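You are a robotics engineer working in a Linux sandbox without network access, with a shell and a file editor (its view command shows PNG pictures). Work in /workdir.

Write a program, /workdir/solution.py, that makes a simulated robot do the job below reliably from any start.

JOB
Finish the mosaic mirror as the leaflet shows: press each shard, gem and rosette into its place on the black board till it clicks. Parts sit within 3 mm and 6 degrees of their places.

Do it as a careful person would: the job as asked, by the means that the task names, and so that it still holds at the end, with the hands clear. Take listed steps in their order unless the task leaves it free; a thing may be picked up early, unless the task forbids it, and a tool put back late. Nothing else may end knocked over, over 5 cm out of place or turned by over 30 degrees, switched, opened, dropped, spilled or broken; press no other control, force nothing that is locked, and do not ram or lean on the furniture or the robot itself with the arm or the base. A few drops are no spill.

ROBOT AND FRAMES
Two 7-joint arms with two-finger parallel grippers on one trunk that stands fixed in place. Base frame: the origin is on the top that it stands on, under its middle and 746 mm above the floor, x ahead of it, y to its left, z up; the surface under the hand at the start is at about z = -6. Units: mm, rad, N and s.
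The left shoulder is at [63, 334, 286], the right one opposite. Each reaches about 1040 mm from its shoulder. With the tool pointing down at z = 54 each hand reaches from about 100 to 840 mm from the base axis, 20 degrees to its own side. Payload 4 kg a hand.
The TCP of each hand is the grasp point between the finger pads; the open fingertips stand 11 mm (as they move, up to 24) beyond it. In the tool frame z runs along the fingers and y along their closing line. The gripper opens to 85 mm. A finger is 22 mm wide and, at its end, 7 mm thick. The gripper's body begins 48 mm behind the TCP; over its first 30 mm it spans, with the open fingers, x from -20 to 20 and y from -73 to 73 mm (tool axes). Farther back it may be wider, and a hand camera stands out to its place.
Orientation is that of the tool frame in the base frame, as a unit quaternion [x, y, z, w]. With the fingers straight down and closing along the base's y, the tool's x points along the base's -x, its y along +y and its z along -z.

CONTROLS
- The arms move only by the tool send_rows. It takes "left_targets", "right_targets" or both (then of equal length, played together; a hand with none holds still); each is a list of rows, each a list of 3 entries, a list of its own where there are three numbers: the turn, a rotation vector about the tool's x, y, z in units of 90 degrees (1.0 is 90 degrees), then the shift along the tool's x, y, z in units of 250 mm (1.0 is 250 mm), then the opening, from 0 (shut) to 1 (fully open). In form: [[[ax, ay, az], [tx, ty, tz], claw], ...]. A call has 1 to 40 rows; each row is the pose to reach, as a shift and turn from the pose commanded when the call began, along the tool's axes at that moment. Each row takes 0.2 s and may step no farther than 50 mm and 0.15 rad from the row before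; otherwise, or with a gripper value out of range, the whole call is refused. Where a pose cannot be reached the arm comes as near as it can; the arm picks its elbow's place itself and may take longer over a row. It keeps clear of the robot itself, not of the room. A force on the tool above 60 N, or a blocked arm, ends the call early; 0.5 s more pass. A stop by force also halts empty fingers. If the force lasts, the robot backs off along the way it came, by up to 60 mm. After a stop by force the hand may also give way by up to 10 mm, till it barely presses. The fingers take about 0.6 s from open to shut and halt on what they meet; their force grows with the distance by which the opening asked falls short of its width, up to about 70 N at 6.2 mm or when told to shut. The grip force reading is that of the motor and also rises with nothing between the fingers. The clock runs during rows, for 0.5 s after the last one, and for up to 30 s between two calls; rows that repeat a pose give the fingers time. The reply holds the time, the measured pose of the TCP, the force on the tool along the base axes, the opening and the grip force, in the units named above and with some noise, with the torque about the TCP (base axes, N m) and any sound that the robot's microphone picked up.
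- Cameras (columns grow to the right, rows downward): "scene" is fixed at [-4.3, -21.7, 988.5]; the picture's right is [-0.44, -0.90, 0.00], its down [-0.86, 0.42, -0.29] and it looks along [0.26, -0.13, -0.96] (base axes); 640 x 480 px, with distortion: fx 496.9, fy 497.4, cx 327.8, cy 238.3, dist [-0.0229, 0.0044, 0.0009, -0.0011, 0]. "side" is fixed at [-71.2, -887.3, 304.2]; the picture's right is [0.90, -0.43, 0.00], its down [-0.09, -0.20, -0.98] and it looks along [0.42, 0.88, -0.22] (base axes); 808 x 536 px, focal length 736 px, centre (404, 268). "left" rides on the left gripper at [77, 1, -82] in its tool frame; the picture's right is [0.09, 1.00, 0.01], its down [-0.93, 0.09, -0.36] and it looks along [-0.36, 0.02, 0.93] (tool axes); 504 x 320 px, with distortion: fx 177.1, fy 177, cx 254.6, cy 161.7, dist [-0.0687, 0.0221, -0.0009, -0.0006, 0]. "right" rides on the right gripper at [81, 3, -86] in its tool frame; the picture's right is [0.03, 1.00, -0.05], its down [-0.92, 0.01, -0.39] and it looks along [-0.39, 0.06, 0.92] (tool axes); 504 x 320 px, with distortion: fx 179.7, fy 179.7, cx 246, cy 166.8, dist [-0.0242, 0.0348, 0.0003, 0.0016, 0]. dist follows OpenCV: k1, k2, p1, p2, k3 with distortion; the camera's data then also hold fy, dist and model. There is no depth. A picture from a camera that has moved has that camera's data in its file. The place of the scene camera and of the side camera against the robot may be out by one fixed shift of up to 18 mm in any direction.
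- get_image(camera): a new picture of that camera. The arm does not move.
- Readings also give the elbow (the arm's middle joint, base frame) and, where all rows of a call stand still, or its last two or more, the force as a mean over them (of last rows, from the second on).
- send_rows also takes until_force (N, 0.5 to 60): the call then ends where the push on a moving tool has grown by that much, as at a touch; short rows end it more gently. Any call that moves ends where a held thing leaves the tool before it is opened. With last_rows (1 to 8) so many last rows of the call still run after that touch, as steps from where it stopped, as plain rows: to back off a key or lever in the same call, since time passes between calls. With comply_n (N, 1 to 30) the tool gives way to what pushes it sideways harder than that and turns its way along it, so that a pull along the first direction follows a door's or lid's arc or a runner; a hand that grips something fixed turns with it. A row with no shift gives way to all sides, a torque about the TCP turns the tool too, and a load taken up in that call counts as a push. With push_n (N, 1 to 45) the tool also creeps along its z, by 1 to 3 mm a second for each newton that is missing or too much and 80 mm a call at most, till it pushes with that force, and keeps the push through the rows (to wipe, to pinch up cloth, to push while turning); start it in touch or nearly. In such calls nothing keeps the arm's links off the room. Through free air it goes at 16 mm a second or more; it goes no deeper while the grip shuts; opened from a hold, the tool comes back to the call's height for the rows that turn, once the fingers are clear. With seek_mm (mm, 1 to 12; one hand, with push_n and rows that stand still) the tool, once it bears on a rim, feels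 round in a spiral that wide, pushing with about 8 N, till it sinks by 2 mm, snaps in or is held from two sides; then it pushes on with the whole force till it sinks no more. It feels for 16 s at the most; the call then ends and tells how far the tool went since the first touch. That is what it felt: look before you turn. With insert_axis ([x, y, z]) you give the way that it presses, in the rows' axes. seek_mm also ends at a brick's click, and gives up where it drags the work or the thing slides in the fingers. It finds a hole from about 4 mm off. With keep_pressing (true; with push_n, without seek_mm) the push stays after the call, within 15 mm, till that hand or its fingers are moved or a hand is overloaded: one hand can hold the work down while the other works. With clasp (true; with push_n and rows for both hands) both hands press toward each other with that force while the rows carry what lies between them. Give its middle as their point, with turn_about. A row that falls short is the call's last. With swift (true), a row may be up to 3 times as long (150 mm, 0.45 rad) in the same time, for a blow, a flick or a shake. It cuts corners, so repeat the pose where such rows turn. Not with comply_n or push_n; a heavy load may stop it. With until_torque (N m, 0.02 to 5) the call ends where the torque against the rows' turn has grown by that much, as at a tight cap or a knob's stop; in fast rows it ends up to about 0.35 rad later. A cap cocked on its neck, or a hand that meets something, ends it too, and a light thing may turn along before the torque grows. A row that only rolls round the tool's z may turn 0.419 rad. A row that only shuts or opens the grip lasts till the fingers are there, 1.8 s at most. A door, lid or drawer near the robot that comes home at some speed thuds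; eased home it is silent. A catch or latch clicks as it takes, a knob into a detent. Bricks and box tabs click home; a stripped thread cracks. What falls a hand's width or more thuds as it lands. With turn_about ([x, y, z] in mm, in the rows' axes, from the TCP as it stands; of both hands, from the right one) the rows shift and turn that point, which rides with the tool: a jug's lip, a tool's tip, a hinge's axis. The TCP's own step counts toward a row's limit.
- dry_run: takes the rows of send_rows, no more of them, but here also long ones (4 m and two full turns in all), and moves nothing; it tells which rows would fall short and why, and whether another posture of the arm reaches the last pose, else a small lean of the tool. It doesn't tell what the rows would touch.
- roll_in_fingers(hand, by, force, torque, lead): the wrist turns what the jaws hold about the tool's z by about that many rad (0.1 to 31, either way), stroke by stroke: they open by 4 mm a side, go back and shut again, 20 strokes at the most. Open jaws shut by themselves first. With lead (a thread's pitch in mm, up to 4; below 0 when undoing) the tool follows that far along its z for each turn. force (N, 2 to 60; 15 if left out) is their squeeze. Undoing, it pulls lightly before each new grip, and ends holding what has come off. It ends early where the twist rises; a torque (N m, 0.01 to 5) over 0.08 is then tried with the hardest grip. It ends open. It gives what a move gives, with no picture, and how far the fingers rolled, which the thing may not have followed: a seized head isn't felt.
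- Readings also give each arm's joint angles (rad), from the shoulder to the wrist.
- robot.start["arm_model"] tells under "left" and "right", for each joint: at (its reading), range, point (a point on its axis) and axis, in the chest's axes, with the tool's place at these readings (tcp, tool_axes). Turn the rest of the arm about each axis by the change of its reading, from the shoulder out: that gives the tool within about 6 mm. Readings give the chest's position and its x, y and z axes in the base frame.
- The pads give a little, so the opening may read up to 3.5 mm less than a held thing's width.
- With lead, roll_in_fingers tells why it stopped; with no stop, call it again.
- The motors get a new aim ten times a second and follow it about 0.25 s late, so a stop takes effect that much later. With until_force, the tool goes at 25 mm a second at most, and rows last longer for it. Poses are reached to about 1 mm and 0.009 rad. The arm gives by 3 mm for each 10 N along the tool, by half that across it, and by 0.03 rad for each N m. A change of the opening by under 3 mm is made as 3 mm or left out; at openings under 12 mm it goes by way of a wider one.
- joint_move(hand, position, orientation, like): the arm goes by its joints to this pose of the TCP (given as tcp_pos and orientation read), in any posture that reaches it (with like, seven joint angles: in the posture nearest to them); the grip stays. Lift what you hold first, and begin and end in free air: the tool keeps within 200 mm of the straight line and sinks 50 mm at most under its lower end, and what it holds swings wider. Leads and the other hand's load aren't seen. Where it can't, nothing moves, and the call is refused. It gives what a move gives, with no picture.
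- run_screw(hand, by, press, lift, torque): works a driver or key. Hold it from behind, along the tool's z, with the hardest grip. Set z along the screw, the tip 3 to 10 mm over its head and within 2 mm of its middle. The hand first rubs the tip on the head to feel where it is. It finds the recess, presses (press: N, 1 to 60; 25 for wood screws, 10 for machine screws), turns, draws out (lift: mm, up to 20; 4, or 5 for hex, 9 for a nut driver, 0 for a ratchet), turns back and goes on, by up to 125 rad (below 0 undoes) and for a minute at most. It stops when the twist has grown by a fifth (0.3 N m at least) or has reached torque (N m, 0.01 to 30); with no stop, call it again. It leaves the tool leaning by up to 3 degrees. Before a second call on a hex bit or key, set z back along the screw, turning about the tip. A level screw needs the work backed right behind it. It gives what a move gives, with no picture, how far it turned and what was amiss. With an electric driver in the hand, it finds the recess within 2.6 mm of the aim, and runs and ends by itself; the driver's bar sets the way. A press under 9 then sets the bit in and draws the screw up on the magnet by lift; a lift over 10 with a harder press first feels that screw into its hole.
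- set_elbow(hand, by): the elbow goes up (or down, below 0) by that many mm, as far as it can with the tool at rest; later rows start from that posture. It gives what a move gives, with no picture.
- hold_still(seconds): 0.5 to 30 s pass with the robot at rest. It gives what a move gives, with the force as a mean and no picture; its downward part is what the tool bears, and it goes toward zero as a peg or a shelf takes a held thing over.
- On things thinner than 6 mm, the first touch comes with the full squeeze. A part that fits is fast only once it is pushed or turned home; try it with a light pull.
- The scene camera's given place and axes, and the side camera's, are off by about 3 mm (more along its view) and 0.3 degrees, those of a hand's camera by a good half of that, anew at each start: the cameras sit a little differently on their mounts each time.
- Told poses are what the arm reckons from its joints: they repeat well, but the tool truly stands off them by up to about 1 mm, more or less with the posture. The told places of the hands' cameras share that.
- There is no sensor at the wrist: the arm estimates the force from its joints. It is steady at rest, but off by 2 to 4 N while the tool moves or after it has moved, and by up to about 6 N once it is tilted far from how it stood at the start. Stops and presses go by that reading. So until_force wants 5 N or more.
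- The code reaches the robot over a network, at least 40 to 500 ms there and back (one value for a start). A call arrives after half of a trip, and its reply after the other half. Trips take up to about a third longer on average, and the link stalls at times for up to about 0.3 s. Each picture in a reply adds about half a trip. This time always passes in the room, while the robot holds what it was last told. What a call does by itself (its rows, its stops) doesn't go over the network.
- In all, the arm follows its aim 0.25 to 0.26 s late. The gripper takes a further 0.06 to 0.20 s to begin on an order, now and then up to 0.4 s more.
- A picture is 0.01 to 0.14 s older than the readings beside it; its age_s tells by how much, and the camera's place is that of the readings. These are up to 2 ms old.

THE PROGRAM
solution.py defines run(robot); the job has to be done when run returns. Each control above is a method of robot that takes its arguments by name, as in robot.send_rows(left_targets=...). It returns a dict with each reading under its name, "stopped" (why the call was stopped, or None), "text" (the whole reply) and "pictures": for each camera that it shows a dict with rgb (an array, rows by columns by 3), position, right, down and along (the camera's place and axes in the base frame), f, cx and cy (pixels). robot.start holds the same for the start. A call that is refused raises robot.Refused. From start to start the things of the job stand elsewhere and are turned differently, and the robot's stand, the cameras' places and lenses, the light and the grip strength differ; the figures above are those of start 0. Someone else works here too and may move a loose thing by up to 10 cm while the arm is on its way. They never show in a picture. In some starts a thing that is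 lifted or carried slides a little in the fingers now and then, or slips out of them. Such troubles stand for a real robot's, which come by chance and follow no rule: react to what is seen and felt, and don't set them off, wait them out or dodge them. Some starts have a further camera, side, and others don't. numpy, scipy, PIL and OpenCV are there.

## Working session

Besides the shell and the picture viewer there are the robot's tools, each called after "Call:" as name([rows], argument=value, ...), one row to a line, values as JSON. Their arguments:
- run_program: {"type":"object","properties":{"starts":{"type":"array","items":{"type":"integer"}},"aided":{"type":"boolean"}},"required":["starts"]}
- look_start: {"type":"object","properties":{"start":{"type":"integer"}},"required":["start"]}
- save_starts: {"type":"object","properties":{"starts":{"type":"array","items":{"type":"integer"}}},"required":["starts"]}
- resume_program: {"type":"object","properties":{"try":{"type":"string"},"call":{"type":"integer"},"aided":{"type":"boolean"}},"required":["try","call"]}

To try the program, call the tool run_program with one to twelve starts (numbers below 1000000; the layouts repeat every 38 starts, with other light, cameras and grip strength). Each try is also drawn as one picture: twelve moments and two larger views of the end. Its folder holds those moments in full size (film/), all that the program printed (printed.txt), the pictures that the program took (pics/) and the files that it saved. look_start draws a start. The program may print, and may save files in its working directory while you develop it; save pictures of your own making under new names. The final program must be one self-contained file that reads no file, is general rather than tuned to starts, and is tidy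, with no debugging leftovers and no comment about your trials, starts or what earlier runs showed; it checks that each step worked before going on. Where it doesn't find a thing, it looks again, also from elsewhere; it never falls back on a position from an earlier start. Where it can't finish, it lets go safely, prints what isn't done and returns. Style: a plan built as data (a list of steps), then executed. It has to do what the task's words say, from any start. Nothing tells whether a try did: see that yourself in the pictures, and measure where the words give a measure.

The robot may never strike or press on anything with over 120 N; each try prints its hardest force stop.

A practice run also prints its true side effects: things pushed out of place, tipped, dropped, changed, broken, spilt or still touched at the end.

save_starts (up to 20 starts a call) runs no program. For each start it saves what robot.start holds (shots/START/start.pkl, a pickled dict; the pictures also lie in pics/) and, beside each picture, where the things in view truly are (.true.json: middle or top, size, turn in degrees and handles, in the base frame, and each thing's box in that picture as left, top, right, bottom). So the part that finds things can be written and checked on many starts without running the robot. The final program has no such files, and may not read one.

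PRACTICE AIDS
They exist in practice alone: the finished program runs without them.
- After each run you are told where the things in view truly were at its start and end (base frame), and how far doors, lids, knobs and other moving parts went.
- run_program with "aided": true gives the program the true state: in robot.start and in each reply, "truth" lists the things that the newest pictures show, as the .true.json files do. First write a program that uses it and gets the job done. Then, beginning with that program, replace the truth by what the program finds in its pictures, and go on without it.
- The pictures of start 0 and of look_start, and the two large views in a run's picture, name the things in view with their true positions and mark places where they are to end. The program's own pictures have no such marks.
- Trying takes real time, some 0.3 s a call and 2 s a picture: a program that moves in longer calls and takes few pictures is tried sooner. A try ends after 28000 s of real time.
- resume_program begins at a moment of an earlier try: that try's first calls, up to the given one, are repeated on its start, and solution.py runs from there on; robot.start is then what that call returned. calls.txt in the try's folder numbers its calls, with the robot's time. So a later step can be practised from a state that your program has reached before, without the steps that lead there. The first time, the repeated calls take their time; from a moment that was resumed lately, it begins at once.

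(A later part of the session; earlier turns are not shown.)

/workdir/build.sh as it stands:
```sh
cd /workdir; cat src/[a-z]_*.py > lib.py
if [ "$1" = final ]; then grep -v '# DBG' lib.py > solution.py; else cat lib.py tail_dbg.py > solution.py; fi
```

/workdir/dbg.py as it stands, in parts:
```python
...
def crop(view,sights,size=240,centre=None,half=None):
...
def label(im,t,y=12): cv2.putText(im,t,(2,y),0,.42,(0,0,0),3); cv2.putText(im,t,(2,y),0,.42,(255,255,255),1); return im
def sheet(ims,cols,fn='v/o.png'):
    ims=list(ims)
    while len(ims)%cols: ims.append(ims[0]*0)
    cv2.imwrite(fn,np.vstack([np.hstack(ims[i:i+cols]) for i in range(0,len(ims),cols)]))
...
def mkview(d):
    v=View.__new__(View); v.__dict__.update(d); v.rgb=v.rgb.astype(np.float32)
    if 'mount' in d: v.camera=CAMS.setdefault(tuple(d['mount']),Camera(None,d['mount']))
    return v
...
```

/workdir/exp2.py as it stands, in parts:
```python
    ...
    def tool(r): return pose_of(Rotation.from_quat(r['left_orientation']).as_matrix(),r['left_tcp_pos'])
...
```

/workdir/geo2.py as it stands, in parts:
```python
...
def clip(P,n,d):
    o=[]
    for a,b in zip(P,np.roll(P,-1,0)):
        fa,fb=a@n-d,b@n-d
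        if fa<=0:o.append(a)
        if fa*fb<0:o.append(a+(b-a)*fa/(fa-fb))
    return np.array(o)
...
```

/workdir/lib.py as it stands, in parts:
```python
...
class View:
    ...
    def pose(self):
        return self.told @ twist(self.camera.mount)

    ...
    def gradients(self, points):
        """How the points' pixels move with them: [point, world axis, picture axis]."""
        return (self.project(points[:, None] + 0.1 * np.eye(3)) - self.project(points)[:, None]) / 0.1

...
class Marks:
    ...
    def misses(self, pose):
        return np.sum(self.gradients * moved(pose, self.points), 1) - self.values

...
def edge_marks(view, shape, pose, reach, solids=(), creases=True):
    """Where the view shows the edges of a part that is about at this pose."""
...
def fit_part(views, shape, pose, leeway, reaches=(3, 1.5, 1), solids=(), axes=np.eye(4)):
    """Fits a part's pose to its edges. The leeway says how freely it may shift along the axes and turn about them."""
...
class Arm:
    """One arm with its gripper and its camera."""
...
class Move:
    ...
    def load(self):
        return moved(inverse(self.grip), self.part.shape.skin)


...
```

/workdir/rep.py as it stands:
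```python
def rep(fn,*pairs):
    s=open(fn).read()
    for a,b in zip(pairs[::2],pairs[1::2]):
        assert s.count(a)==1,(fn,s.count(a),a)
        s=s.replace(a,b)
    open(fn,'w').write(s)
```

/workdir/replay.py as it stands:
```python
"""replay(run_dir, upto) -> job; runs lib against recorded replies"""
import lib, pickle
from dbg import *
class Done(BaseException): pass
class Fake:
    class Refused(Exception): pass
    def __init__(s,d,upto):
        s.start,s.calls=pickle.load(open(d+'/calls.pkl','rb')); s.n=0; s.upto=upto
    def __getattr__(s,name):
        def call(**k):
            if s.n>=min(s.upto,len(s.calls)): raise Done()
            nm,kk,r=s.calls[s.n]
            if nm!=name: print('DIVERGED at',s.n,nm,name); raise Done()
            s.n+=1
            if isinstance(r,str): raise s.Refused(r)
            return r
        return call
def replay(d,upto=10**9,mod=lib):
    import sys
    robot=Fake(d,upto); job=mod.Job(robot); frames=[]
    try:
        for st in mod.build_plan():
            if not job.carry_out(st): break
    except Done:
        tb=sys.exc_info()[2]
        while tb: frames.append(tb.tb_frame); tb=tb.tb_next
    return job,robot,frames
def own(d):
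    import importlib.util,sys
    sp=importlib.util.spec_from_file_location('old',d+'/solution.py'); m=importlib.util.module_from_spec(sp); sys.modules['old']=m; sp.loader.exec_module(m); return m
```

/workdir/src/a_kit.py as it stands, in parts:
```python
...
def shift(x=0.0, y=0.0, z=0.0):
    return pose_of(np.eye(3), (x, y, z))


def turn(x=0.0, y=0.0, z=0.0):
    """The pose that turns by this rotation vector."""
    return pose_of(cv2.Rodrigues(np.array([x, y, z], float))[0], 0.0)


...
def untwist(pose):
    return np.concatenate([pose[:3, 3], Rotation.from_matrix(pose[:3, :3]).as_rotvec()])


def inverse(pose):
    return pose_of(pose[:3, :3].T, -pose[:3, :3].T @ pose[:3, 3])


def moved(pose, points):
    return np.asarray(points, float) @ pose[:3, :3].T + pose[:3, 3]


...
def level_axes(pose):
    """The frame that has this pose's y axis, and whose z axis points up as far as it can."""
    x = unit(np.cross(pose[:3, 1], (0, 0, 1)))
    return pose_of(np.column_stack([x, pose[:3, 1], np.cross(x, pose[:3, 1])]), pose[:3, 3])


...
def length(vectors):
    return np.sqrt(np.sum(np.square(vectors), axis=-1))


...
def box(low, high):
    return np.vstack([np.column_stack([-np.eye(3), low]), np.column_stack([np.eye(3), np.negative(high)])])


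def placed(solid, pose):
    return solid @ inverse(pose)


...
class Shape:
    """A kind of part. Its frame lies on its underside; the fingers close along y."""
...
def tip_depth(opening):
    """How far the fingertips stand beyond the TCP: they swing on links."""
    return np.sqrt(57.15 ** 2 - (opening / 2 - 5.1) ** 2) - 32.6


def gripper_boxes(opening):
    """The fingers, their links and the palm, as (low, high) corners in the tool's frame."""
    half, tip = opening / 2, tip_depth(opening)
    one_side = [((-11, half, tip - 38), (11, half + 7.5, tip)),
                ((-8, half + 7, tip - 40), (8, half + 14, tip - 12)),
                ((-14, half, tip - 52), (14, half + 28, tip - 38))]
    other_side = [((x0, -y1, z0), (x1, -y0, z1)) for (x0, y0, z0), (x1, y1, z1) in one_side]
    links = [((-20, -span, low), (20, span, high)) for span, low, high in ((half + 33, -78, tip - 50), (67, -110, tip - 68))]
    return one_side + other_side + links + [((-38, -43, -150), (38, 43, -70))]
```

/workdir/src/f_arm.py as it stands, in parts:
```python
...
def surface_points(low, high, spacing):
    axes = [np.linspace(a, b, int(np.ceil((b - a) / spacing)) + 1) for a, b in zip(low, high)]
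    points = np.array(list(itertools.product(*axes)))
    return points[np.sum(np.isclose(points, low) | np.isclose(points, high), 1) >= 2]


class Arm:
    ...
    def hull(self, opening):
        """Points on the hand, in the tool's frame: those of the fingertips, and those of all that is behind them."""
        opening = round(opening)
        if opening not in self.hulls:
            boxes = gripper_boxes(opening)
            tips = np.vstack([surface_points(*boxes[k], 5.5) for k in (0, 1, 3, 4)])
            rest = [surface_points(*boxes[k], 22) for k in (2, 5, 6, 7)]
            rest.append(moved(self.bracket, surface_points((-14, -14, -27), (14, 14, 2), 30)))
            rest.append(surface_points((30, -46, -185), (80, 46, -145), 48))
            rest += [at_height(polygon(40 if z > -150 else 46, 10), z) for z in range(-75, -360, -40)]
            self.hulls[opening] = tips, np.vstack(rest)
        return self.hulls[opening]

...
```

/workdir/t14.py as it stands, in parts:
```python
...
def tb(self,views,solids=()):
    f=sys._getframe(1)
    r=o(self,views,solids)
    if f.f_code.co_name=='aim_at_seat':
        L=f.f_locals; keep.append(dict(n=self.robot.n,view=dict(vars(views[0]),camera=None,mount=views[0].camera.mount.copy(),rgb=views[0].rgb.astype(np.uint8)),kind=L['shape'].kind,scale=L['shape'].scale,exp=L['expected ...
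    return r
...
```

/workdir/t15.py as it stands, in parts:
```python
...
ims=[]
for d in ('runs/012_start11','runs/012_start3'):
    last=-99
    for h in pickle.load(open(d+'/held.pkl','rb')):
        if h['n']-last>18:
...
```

View /workdir/v/o.png

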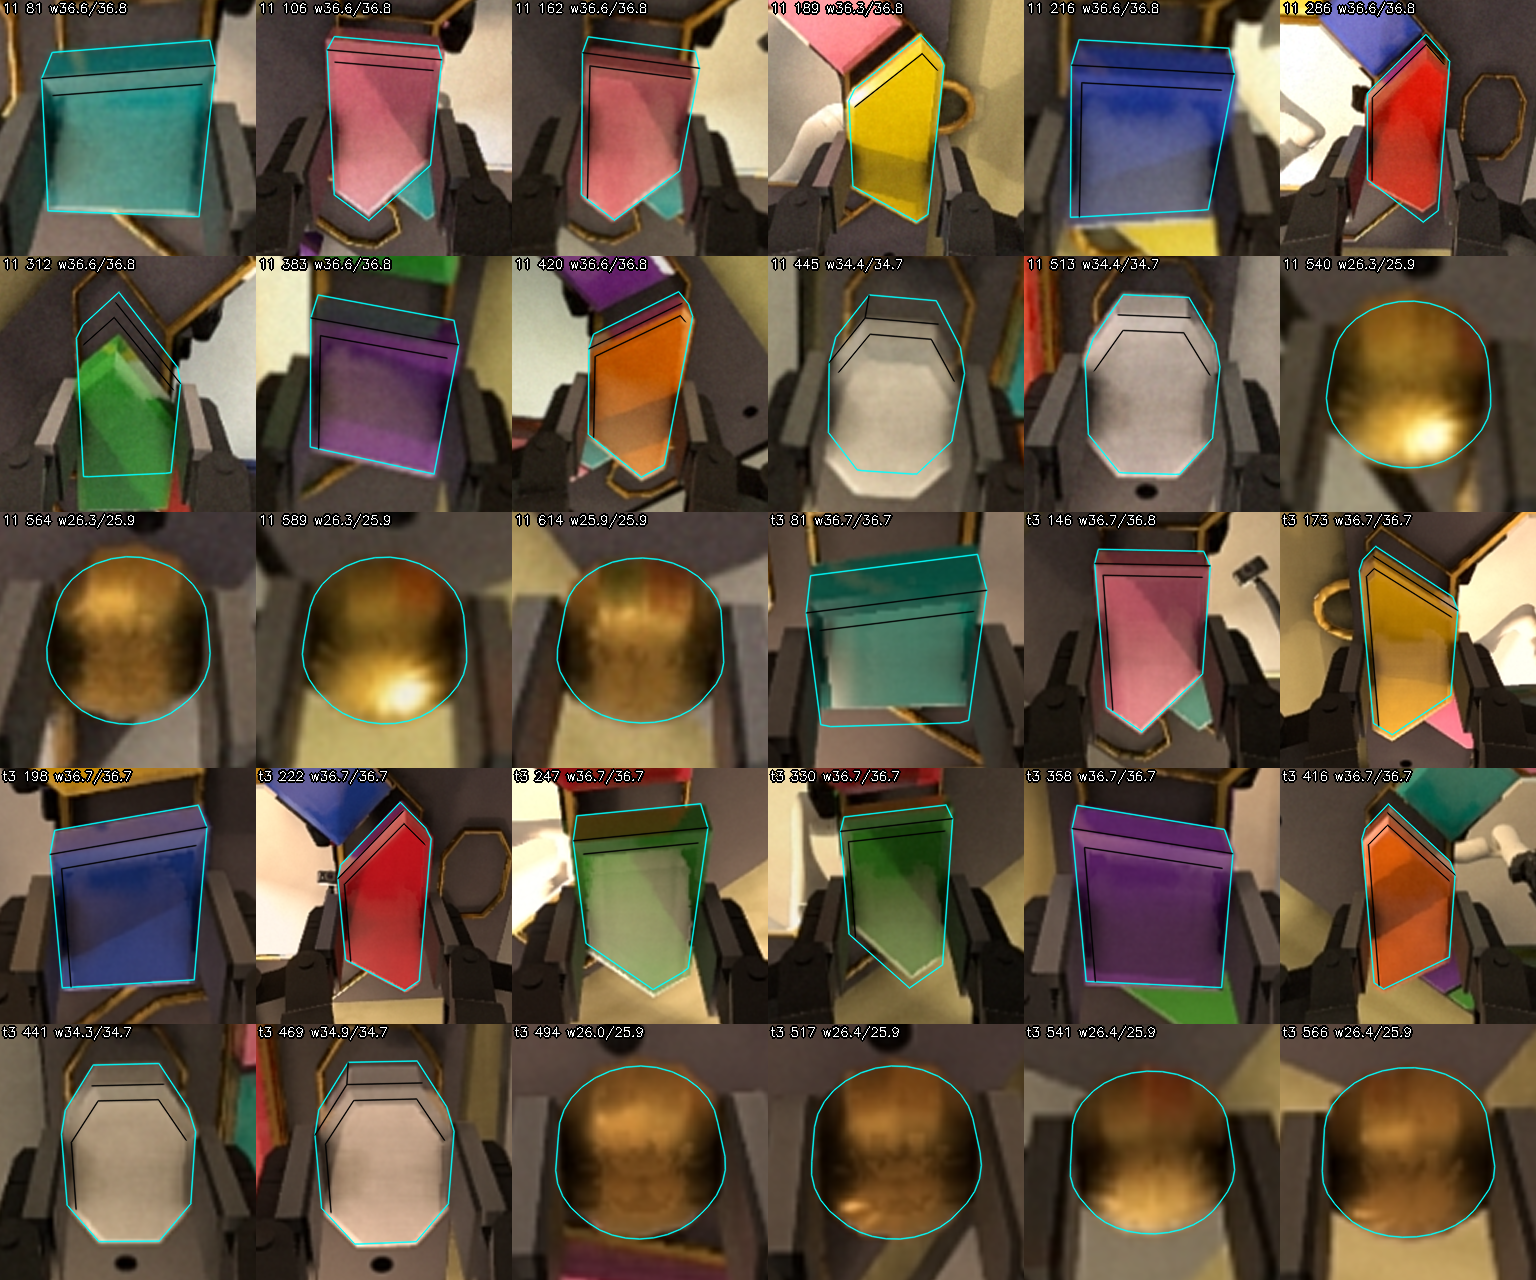

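```bash
cd /workdir && cat > t17.py <<'E'
from dbg import *
import matplotlib; matplotlib.use('Agg')
E
python t17.py 2>&1 | tail -1; cat > t17.py <<'E'
from dbg import *
def ends(v,s,pose,ax,creases):
    m=edge_marks(v,s,pose,1.5,(),creases)
    g=m.gradients@ax[:3,0]; w=np.abs(g)/length(m.gradients@ax[:3,:2]); w=np.clip((w-0.25)/0.3,0,1)
    ok=m.weights*np.exp(-0.5*(m.misses(pose)/1.0)**2)
    side=(moved(pose,m.points)-moved(pose,s.middle))@ax[:3,0]>0
    return [np.sum(ok*w*k)/max(np.sum(w*k),3) for k in (side,~side)]
for d in ('runs/012_start11','runs/012_start3'):
    last=-99
    for h in pickle.load(open(d+'/held.pkl','rb')):
        if h['n']-last>18:
            v=mkview(h['view']); s=Shape(h['kind'],h['scale']); ax=level_axes(h['tool'])
            xs=np.arange(-30,30.1,.5); sc=np.array([ends(v,s,shift(*ax[:3,0]*x)@h['exp'],ax,False) for x in xs]); t=sc.mean(1)
            pk=[k for k in np.argsort(-t) if t[k]>=t[max(k-5,0):k+6].max()][:3]
            print(d[-2:],h['n'],h['kind'].ljust(8),'  '.join(f"{xs[k]:5.1f}:{t[k]:.2f}({sc[k,0]:.1f},{sc[k,1]:.1f})" for k in pk))
        last=h['n']
E
python t17.py
```

```text
ModuleNotFoundError: No module named 'matplotlib'
11 81 teal      -0.5:0.85(0.8,0.8)    6.5:0.46(0.0,0.9)   12.5:0.37(0.0,0.7)
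11 106 pink      -3.5:0.72(0.7,0.8)    1.5:0.38(0.0,0.7)  -10.5:0.31(0.0,0.6)
11 162 pink       3.5:0.54(0.2,0.8)   10.5:0.45(0.0,0.9)  -10.5:0.35(0.0,0.7)
11 189 yellow    -0.5:0.79(0.9,0.7)    8.5:0.34(0.0,0.7)  -10.5:0.24(0.0,0.5)
11 216 blue       1.5:0.59(0.3,0.8)  -11.0:0.38(0.0,0.7)    9.5:0.37(0.0,0.7)
11 286 red       -3.5:0.48(0.3,0.6)    6.0:0.31(0.0,0.6)   14.0:0.26(0.0,0.5)
11 312 green     16.0:0.40(0.0,0.8)  -11.0:0.28(0.1,0.5)   24.0:0.23(0.0,0.5)
11 383 purple     1.0:0.73(0.7,0.8)    8.0:0.47(0.0,0.9)  -10.0:0.43(0.0,0.8)
11 420 orange     1.0:0.51(0.3,0.7)    7.5:0.38(0.0,0.8)   -8.5:0.37(0.0,0.7)
11 445 gem        6.5:0.42(0.0,0.8)  -11.0:0.40(0.1,0.7)   21.0:0.19(0.0,0.4)
11 513 gem        0.0:0.58(0.4,0.7)  -11.0:0.42(0.1,0.8)   -7.5:0.35(0.1,0.6)
11 540 rosette   -1.0:0.69(0.6,0.8)  -10.0:0.32(0.4,0.2)   21.5:0.28(0.0,0.6)
11 564 rosette   -2.0:0.70(0.6,0.8)  -10.5:0.28(0.3,0.3)   12.5:0.27(0.2,0.4)
11 589 rosette    0.0:0.75(0.7,0.8)  -10.5:0.35(0.5,0.2)   20.0:0.30(0.0,0.6)
11 614 rosette    0.0:0.78(0.8,0.8)  -17.5:0.38(0.5,0.2)   11.5:0.28(0.0,0.5)
t3 81 teal      -2.5:0.50(0.1,0.9)   -6.5:0.48(0.9,0.1)   13.0:0.41(0.0,0.8)
t3 146 pink       0.5:0.85(0.8,0.8)    6.5:0.42(0.0,0.8)  -10.5:0.37(0.1,0.7)
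t3 173 yellow     1.5:0.39(0.0,0.8)    6.5:0.35(0.0,0.7)   -8.0:0.33(0.2,0.5)
t3 198 blue       0.5:0.41(0.0,0.8)   13.0:0.40(0.0,0.8)   -9.0:0.39(0.0,0.8)
t3 222 red        0.0:0.37(0.0,0.7)    5.0:0.32(0.0,0.6)   12.5:0.29(0.0,0.6)
t3 247 green     10.0:0.55(0.2,0.9)    0.5:0.52(0.2,0.8)    5.5:0.43(0.8,0.0)
t3 330 green     -8.0:0.69(0.7,0.7)   -4.0:0.68(0.7,0.6)    1.0:0.42(0.0,0.8)
t3 358 purple     7.0:0.48(0.0,1.0)    0.0:0.46(0.0,0.9)  -11.5:0.36(0.1,0.7)
t3 416 orange     0.5:0.41(0.0,0.8)    5.0:0.41(0.0,0.8)   -8.5:0.40(0.1,0.8)
t3 441 gem        0.0:0.72(0.7,0.8)  -10.5:0.48(0.1,0.8)   -5.5:0.33(0.1,0.6)
t3 469 gem        1.5:0.76(0.7,0.8)   -9.5:0.37(0.1,0.7)   12.5:0.27(0.0,0.5)
t3 494 rosette   -1.5:0.65(0.5,0.8)  -30.0:0.27(0.1,0.4)    3.5:0.26(0.5,0.0)
t3 517 rosette   -0.5:0.65(0.6,0.7)    7.5:0.37(0.4,0.4)  -17.0:0.24(0.5,0.0)
t3 541 rosette   -0.5:0.82(0.8,0.8)   22.0:0.34(0.0,0.7)  -14.5:0.27(0.4,0.1)
t3 566 rosette    0.0:0.69(0.6,0.7)  -16.0:0.28(0.4,0.1)  -11.5:0.21(0.2,0.2)
```

```bash
cd /workdir && python - <<'E'
from rep import rep
rep('src/a_kit.py','''    """The fingers, their links and the palm, as (low, high) corners in the tool's frame."""
    half, tip = opening / 2, tip_depth(opening)
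    one_side = [((-11, half, tip - 38), (11, half + 7.5, tip)),
                ((-8, half + 7, tip - 40), (8, half + 14, tip - 12)),
                ((-14, half, tip - 52), (14, half + 28, tip - 38))]
    other_side = [((x0, -y1, z0), (x1, -y0, z1)) for (x0, y0, z0), (x1, y1, z1) in one_side]
    links = [((-20, -span, low), (20, span, high)) for span, low, high in ((half + 33, -78, tip - 50), (67, -110, tip - 68))]
    return one_side + other_side + links + [((-38, -43, -150), (38, 43, -70))]
''','''    """Four boxes for the fingertips, four for the links and two for the palm: (low, high) in the tool's frame."""
    half, tip = opening / 2, tip_depth(opening)
    one_side = [((-11, half, tip - 38), (11, half + 7.5, tip)),
                ((-8, half + 7, tip - 40), (8, half + 14, tip - 12)),
                ((-14, half, tip - 52), (14, half + 28, tip - 38)),
                ((-20, 0.7 * half, -78), (20, half + 33, tip - 50))]
    fingers = [((x0, a, z0), (x1, b, z1)) for (x0, y0, z0), (x1, y1, z1) in one_side for a, b in ((y0, y1), (-y1, -y0))]
    return fingers + [((-20, -67, -110), (20, 67, -48)), ((-38, -43, -150), (38, 43, -70))]
''')
rep('src/f_arm.py','''            tips = np.vstack([surface_points(*boxes[k], 5.5) for k in (0, 1, 3, 4)])
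            rest = [surface_points(*boxes[k], 22) for k in (2, 5, 6, 7)]
''','''            tips = np.vstack([surface_points(*corners, 5.5) for corners in boxes[:4]])
            rest = [surface_points(*corners, 22) for corners in boxes[4:-1]]
''')
E
sh build.sh
sed -i "s/ax=level_axes(h\['tool'\])/ax=level_axes(h['tool']); v.blockers=[placed(box(*b),h['tool']) for b in gripper_boxes(h['width'])]/" t17.py; python t17.py
```

```text
11 81 teal       0.0:0.94(1.0,0.9)    6.5:0.55(0.2,0.9)   12.5:0.43(0.1,0.7)
11 106 pink      -3.5:0.70(0.6,0.8)    1.5:0.39(0.1,0.7)   20.0:0.22(0.4,0.0)
11 162 pink       3.5:0.60(0.4,0.8)   10.5:0.55(0.2,0.9)  -10.5:0.34(0.0,0.7)
11 189 yellow    -0.5:0.77(0.9,0.7)    8.5:0.37(0.1,0.7)  -10.5:0.30(0.1,0.5)
11 216 blue       1.5:0.64(0.4,0.8)    9.5:0.45(0.2,0.7)  -11.0:0.38(0.0,0.7)
11 286 red       -3.0:0.56(0.4,0.7)    6.0:0.34(0.1,0.6)   14.0:0.27(0.0,0.5)
11 312 green     21.5:0.55(0.8,0.3)   16.0:0.42(0.0,0.8)  -10.5:0.29(0.1,0.5)
11 383 purple     1.0:0.73(0.7,0.8)    8.0:0.51(0.1,0.9)  -10.0:0.43(0.0,0.8)
11 420 orange     1.5:0.70(0.6,0.7)    8.0:0.47(0.2,0.8)   -8.5:0.38(0.0,0.7)
11 445 gem       11.0:0.47(0.7,0.2)    6.5:0.42(0.0,0.8)  -11.0:0.40(0.1,0.7)
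11 513 gem        0.0:0.55(0.4,0.7)  -11.0:0.42(0.1,0.8)  -24.5:0.12(0.2,0.0)
11 540 rosette   -1.0:0.69(0.6,0.8)   21.5:0.33(0.1,0.6)  -10.0:0.32(0.4,0.2)
11 564 rosette   -2.0:0.70(0.6,0.8)  -10.5:0.28(0.3,0.3)   12.5:0.27(0.1,0.4)
11 589 rosette    0.0:0.75(0.7,0.8)  -10.5:0.35(0.5,0.2)   20.0:0.30(0.0,0.6)
11 614 rosette    0.0:0.78(0.8,0.8)  -17.5:0.38(0.5,0.2)   11.5:0.28(0.0,0.5)
t3 81 teal      -2.5:0.50(0.1,0.9)   -6.5:0.48(0.9,0.1)   13.0:0.42(0.0,0.8)
t3 146 pink       0.5:0.83(0.8,0.8)    6.0:0.47(0.1,0.8)  -10.5:0.34(0.0,0.7)
t3 173 yellow     2.0:0.65(0.7,0.6)    6.5:0.60(0.5,0.7)  -11.0:0.28(0.0,0.6)
t3 198 blue       0.0:0.87(0.9,0.8)   13.0:0.52(0.2,0.8)    7.0:0.44(0.3,0.6)
t3 222 red       -1.0:0.75(0.8,0.7)   12.5:0.37(0.2,0.6)    5.0:0.36(0.1,0.6)
t3 247 green      0.5:0.49(0.2,0.8)   10.0:0.49(0.0,0.9)   16.0:0.40(0.0,0.8)
t3 330 green     -4.0:0.66(0.7,0.6)   -8.0:0.60(0.5,0.7)    1.0:0.44(0.0,0.8)
t3 358 purple     0.0:0.74(0.6,0.9)    7.0:0.51(0.1,1.0)  -11.5:0.36(0.1,0.7)
t3 416 orange     1.0:0.82(0.9,0.7)   -8.5:0.39(0.0,0.8)   12.5:0.38(0.0,0.8)
t3 441 gem        0.0:0.72(0.7,0.8)  -10.5:0.48(0.1,0.8)    6.0:0.37(0.2,0.6)
t3 469 gem        1.5:0.78(0.7,0.8)   -9.5:0.37(0.1,0.7)    7.5:0.31(0.1,0.5)
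t3 494 rosette   -1.5:0.65(0.5,0.8)   14.5:0.34(0.3,0.4)   11.0:0.31(0.4,0.2)
t3 517 rosette   -0.5:0.65(0.6,0.7)    7.5:0.33(0.3,0.4)   19.5:0.24(0.0,0.5)
t3 541 rosette   -0.5:0.82(0.8,0.8)   22.0:0.36(0.0,0.7)  -14.5:0.27(0.4,0.1)
t3 566 rosette    0.0:0.69(0.6,0.7)   26.0:0.33(0.3,0.3)  -16.0:0.28(0.4,0.1)
```

```bash
cd /workdir && cat > t17.py <<'E'
from dbg import *
import time
def ends(v,s,pose,ax):
    m=edge_marks(v,s,pose,1.5,(),False)
    g=m.gradients@ax[:3,0]; w=np.abs(g)/length(m.gradients@ax[:3,:2]); w=np.clip((w-0.25)/0.3,0,1)
    ok=m.weights*np.exp(-0.5*(m.misses(pose)/0.8)**2)
    side=(moved(pose,m.points)-moved(pose,s.middle))@ax[:3,0]>0
    r=[np.sum(ok*k)/max(np.sum(k),3) for k in (w*side,w*~side,1-w)]
    m2=edge_marks(v,s,pose,1.5,(),True); n=len(ok)
    r.append(np.sum((2*m2.weights*np.exp(-0.5*(m2.misses(pose)/0.8)**2))[n:])/max(len(m2.values)-n,3))
    return np.array(r)
ims=[]
np.set_printoptions(precision=1)
for d in ('runs/012_start11','runs/012_start3'):
    last=-99
    for h in pickle.load(open(d+'/held.pkl','rb')):
        if h['n']-last>18 and h['kind']!='rosette':
            v=mkview(h['view']); s=Shape(h['kind'],h['scale']); ax=level_axes(h['tool']); v.blockers=[placed(box(*b),h['tool']) for b in gripper_boxes(h['width'])]
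            ax[:3,3]=moved(h['exp'],s.middle); out=[]; t=time.time()
            for x,p in itertools.product(range(-24,25,6),(-.45,-.3,-.15,0,.15,.3,.45)):
                f=fit_part([v],s,ax@shift(x)@turn(y=p)@inverse(ax)@h['exp'],(3,.3,.3,1e-3,.03,.003),(4,3,2,1.5,1),axes=ax)
                e=ends(v,s,f.pose,ax); m=untwist(inverse(ax)@f.pose@inverse(h['exp'])@ax)[[0,2,4]]*[1,1,57.3]
                out.append((e.mean(),m,e,f))
            out.sort(key=lambda o:-o[0]); top=[]
            for o in out:
                if all(length((o[1]-p[1])/[2,2,4])>1 for p in top): top.append(o)
            print(d[-2:],h['n'],h['kind'].ljust(7),'  '.join(f"{o[0]:.2f}{o[1]}" for o in top[:3]),top[0][2],round(time.time()-t,1))
            ims.append(label(crop(v,[top[0][3]],300),f"{h['n']} {top[0][1]}"))
        last=h['n']
sheet(ims,6)
E
python t17.py
```

```text
11 81 teal    0.79[-0.1  0.  -0.4]  0.64[-0.7  0.   6. ]  0.54[ 4.  -0.  17.6] [1.  0.9 0.5 0.8] 1.0
11 106 pink    0.68[-3.6  0.2 -0.7]  0.58[-11.2   0.  -16. ]  0.52[-10.1   0.2  -5.3] [0.8 0.7 0.6 0.5] 1.2
11 162 pink    0.57[-10.7  -0.1 -25.5]  0.56[-11.    0.1 -19.7]  0.54[ 3.2 -0.2  1.9] [0.5 0.8 0.7 0.4] 1.1
11 189 yellow  0.67[-0.7  0.3  1.4]  0.64[-2.7 -0.1 -7.2]  0.60[-0.9  0.1 -2.6] [0.7 0.8 0.6 0.7] 1.2
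11 216 blue    0.57[  1.6   0.1 -10.3]  0.54[ 1.6  0.2 -2.1]  0.50[ 7.9 -0.  10.8] [0.9 0.7 0.2 0.4] 1.0
11 286 red     0.61[-3.2 -0.  -7.5]  0.61[-0.9  0.1  8.1]  0.58[ 5.1  0.  18.5] [0.3 0.9 0.6 0.6] 1.1
11 312 green   0.52[16.4  0.1 -9.3]  0.47[-12.3   0.  -16.7]  0.46[-11.2  -0.  -25.6] [0.9 0.8 0.3 0.2] 1.1
11 383 purple  0.70[ 1.   0.1 -1.4]  0.57[0.4 0.1 3.9]  0.49[ -4.9   0.1 -18.6] [1.  0.7 0.5 0.6] 1.1
11 420 orange  0.63[0.8 0.1 1.1]  0.52[ -9.2  -0.  -23.7]  0.50[ 6.3 -0.1  4.3] [0.7 0.8 0.5 0.5] 1.2
11 445 gem     0.54[  4.9   0.1 -17.9]  0.51[ 7.4  0.1 -8.9]  0.45[  4.1  -0.  -25.1] [0.7 0.5 0.6 0.4] 1.1
11 513 gem     0.59[-0.2 -0.1 -6.6]  0.57[ -1.2  -0.1 -24.8]  0.56[ 0.1  0.2 -2.6] [0.8 0.8 0.5 0.2] 1.1
t3 81 teal    0.47[-4.  -0.1  8.3]  0.47[ -1.5  -0.1 -17.3]  0.44[ -2.   0. -26.] [0.9 0.9 0.1 0.1] 1.0
t3 146 pink    0.71[ 0.6  0.1 -0.4]  0.63[-10.8   0.  -25.8]  0.60[-10.9   0.2 -19.4] [0.8 0.8 0.6 0.6] 1.1
t3 173 yellow  0.63[ 1.7  0.2 -0.9]  0.51[-10.8   0.1 -25.1]  0.51[ 6.  -0.1  3.1] [0.8 0.7 0.5 0.5] 1.1
t3 198 blue    0.69[0.1 0.1 0.8]  0.59[ 0.4 -0.1 -4. ]  0.48[  0.4  -0.  -15.6] [0.8 0.9 0.5 0.6] 1.0
t3 222 red     0.65[-0.9  0.2  0.1]  0.46[-6.8  0.1 -8.3]  0.44[ -8.6  -0.1 -14.3] [0.8 0.7 0.5 0.5] 1.2
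t3 247 green   0.48[0.4 0.4 0.4]  0.46[7.8 0.2 6.1]  0.46[ 1.5  0.1 -4.6] [0.2 0.7 0.2 0.9] 1.2
t3 330 green   0.63[-4.5  0.   3.1]  0.59[-7.9  0.1 -2. ]  0.58[-10.9   0.2  -5.1] [0.8 0.6 0.6 0.6] 1.2
t3 358 purple  0.64[ 0.3  0.3 -0.7]  0.59[ 0.2 -0.  -5. ]  0.56[-0.3  0.2  3.1] [0.7 0.7 0.5 0.6] 1.0
t3 416 orange  0.67[ 0.7  0.1 -0.3]  0.64[ -9.1   0.1 -17.6]  0.59[ -9.3  -0.  -25.2] [0.9 0.7 0.6 0.5] 1.1
t3 441 gem     0.70[ 0.1  0.1 -1.1]  0.61[ -5.4   0.1 -26.1]  0.57[ 0.1 -0.2 -5.5] [0.9 0.7 0.6 0.6] 1.0
t3 469 gem     0.72[ 1.3  0.  -0.1]  0.43[ -4.7  -0.  -25.8]  0.42[ 5.6 -0.1 11.5] [0.8 0.8 0.8 0.5] 1.1
```

View /workdir/v/o.png

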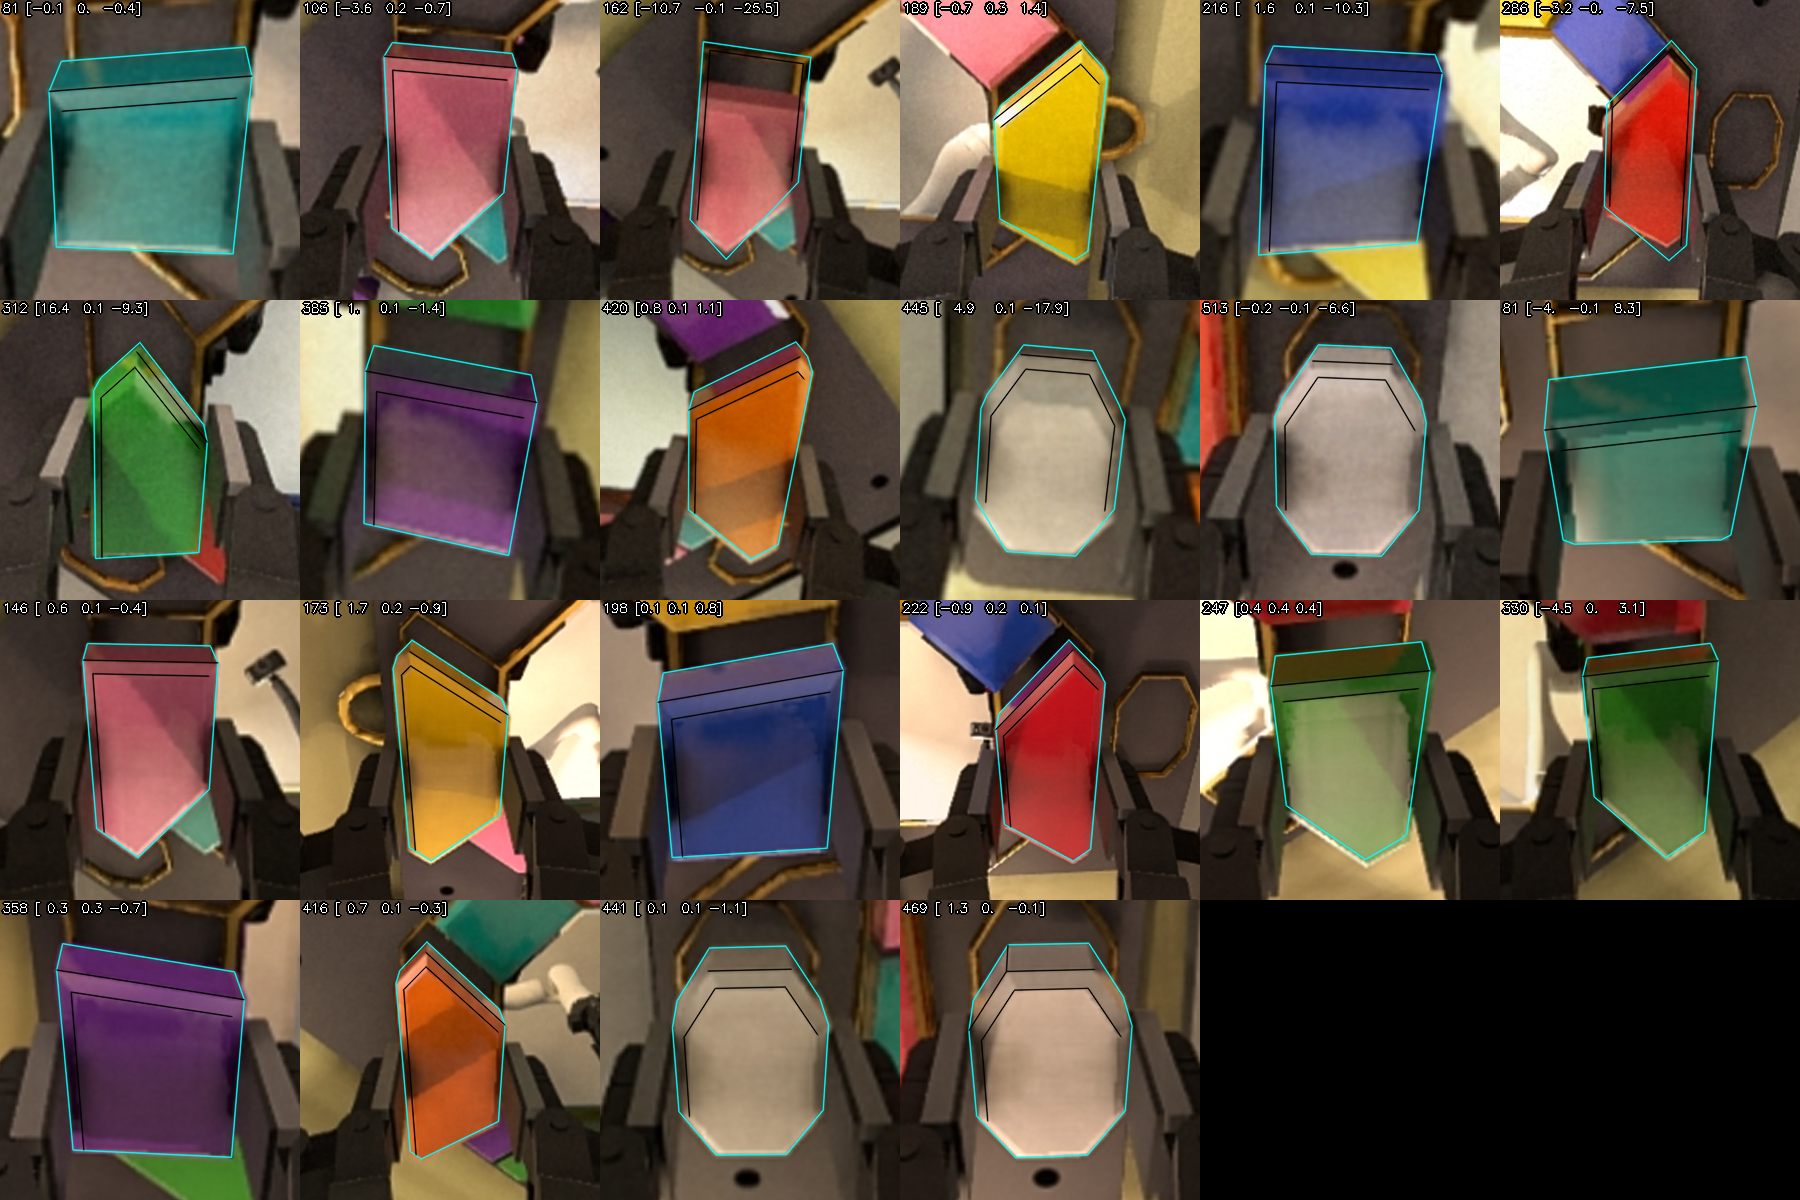

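```bash
cd /workdir && cat > t18.py <<'E'
from replay import *
import sys
d=sys.argv[1]; m=own(d); keep=[]
np.set_printoptions(precision=1)
o=m.Arm.play
def play(self,poses,opening=None,**k):
    r=o(self,poses,opening,**k); f=sys._getframe(1); names=[]
    while f: names.append(f.f_code.co_name); f=f.f_back
    if ('take' in names and ('grip' in names or 'feel' in names)) or 'aim_at_seat' in names:
        e=self.tool[:3,3]-self.aim[:3,3]
        keep.append(f"{self.robot.n}{self.side[0]}{e}")
        if 'aim_at_seat' in names: print(' '.join(keep),untwist(inverse(self.aim)@self.tool)[3:]*57.3); keep.clear()
    return r
m.Arm.play=play; m.print=lambda *a:None
replay(d,mod=m)
E
python t18.py runs/012_start3 > o1.txt & python t18.py runs/012_start11 > o2.txt; wait; cat o1.txt; echo; cat o2.txt
```

```text
76r[ 0.2 -0.2 -0.3] 77r[0.5 0.  0. ] 80r[-0.3 -0.2  0.3] [ 0.1  0.1 -0.2]
141l[1.2 0.4 0.3] 142l[1.3 0.5 0.5] 145l[ 1.7 -0.1  0.4] [-0.2  0.1 -0.4]
168r[ 1.  -1.1 -2.4] 169r[ 1.3 -0.9 -2. ] 172r[ 1.4 -0.8 -1.6] [ 0.2  0.2 -0. ]
193r[-0.1  0.2 -0.5] 194r[-0.2  0.2 -0.1] 197r[-0.2  0.8  0.1] [0.1 0.  0. ]
217r[ 0.7  0.3 -1.2] 218r[ 0.9  0.4 -0.9] 221r[-0.3  0.2 -0.6] [0.  0.1 0. ]
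242r[-2.2 -1.  -5.1] 243r[-1.9 -1.3 -4.7] 246r[-3.4 -2.4 -3.6] [-0.1 -0.3 -0.3]
258r[-0.4  0.1 -0.2] [ 0.2 -0.1 -0. ]
270r[-0.2 -0.3  0.1] [-0.3 -0.1  0.1]
325l[ 0.4  0.3 -0. ] 326l[0.4 0.3 0.3] 329l[-0.2  0.2  0. ] [0.2 0.1 0.1]
353r[-0.9 -0.4 -1.5] 354r[-0.8 -0.4 -1. ] 357r[-0.6 -1.  -1. ] [-0.  -0.2 -0. ]
390r[0.1 0.4 0. ] 391r[-0.3  0.3  0.3] 411l[ 0.2 -0.4 -0.7] 412l[ 0.3 -0.5 -0.4] 415l[-0.4  0.1 -0.3] [-0.3 -0.1  0.1]
436l[-0.3  0.1 -0.2] 437l[-0.1  0.1  0.3] 440l[ 0.   0.4 -0.5] [ 0.1 -0.2 -0.3]
464r[ 1.3 -0.7  0.9] 465r[ 1.1 -0.7  0.9] 468r[ 2.2 -0.5  0.4] [0.2 0.2 0.1]
489r[-0.7  0.1  0.5] 490r[-0.6  0.1  1.3] 493r[-0.2  0.3  0.8] [0.2 0.1 0.1]
512r[0.1 0.1 0.4] 513r[-0.2 -0.   0.3] 516r[-0.1  0.1  0.3] [-0.2  0.1 -0. ]
536l[-0.2 -1.7  1.3] 537l[ 0.2 -1.8  1.7] 540l[ 0.  -1.6  2.3] [-0.   0.4  0.1]
561r[-2.   0.3 -0.2] 562r[-1.8  0.3  0.1] 565r[-1.5  0.8  0.4] [ 0.1 -0.2 -0. ]

76r[ 0.2 -0.2  0.3] 77r[ 0.5 -0.2  0.7] 80r[-0.4 -0.7 -0.5] [-0.1 -0.1 -0.3]
101r[-2.4 -0.4  0. ] 102r[-2.5 -0.5  0.1] 105r[-0.5 -0.9 -0.5] [-0.1 -0.1  0.1]
157l[-0.5 -1.9  1.5] 158l[-0.2 -2.3  2.2] 161l[-0.1 -1.7  2. ] [-0.3  0.3  0.1]
184r[ 0.7 -1.3 -2.7] 185r[ 0.7 -1.2 -2.2] 188r[ 0.4 -2.  -1.1] [ 0.2 -0.3  0.1]
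211l[-3.4  4.2 -4.3] 212l[-3.4  4.2 -4.1] 215l[-2.   3.3 -1.5] [ 0.1  0.4 -0.3]
229l[-0.5  1.1 -0.6] [-0.1 -0.3 -0. ]
244l[-0.1  0.1  0.1] [ 0.1 -0.3 -0.1]
281r[-0.8  0.3  2.7] 282r[-0.9  0.7  3.5] 285r[-1.   1.1  0.7] [ 0.1 -0.2 -0. ]
307r[12.5 -6.1 -8.3] 308r[12.8 -5.5 -6.9] 311r[ 2.6 -1.2 -6.6] [0.6 0.5 2.1]
314r[ 1.1 -0.6 -2.5] [0.1 0.2 2.2]
317r[ 0.7  0.4 -0.9] [-0.4  0.2  1.9]
329r[-0.  -0.7 -0.1] [ 0.  -0.1  0.1]
332r[ 0.  -0.9 -0.3] [0.  0.2 0.2]
344r[ 0.6 -0.4  0.2] [-0.   0.2 -0.1]
378l[-0.3 -0.2 -0.6] 379l[-0.3 -0.2 -0.3] 382l[ 0.  -1.  -0.4] [ 0.2 -0.   0.3]
415l[ 0.4  0.4 -0.2] 416l[ 0.3  0.5 -0.1] 419l[ 1.7 -0.5 -0.9] [ 0.1  0.1 -0. ]
440l[ 6.6  2.5 -6.2] 441l[ 6.5  2.2 -4.3] 444l[ 3.7  2.5 -4.8] [ 0.3 -0.  -0.2]
447l[ 3.6  2.8 -4.8] [-0.3 -0.  -0.4]
460l[-0.4  0.3 -0. ] [-0.2 -0.   0.1]
472l[-1.  -0.2 -0.1] [ 0.3  0.2 -0. ]
507r[-0.4  0.2 -0.6] 508r[-0.2  0.2 -0.1] 511r[ 0.1 -0.4  0.3] [ 0.1 -0.  -0.3]
535l[-0.8  0.5 -1.1] 536l[-0.8  0.4 -0.7] 539l[-0.7  0.3 -0.3] [-0.3 -0.1 -0.4]
559r[-1.4  2.1 -0.4] 560r[-1.4  1.7  0.3] 563r[-2.   1.4  0.1] [ 0.1 -0.1 -0.2]
584l[ 0.1 -0.9  1. ] 585l[ 0.3 -0.9  1.4] 588l[ 0.4 -1.3  2.4] [-0.3 -0.1 -0. ]
609r[-1.5  0.2 -0.3] 610r[-1.6 -0.1  0.1] 613r[-2.5 -0.9 -0.7] [ 0.1 -0.  -0.3]
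```

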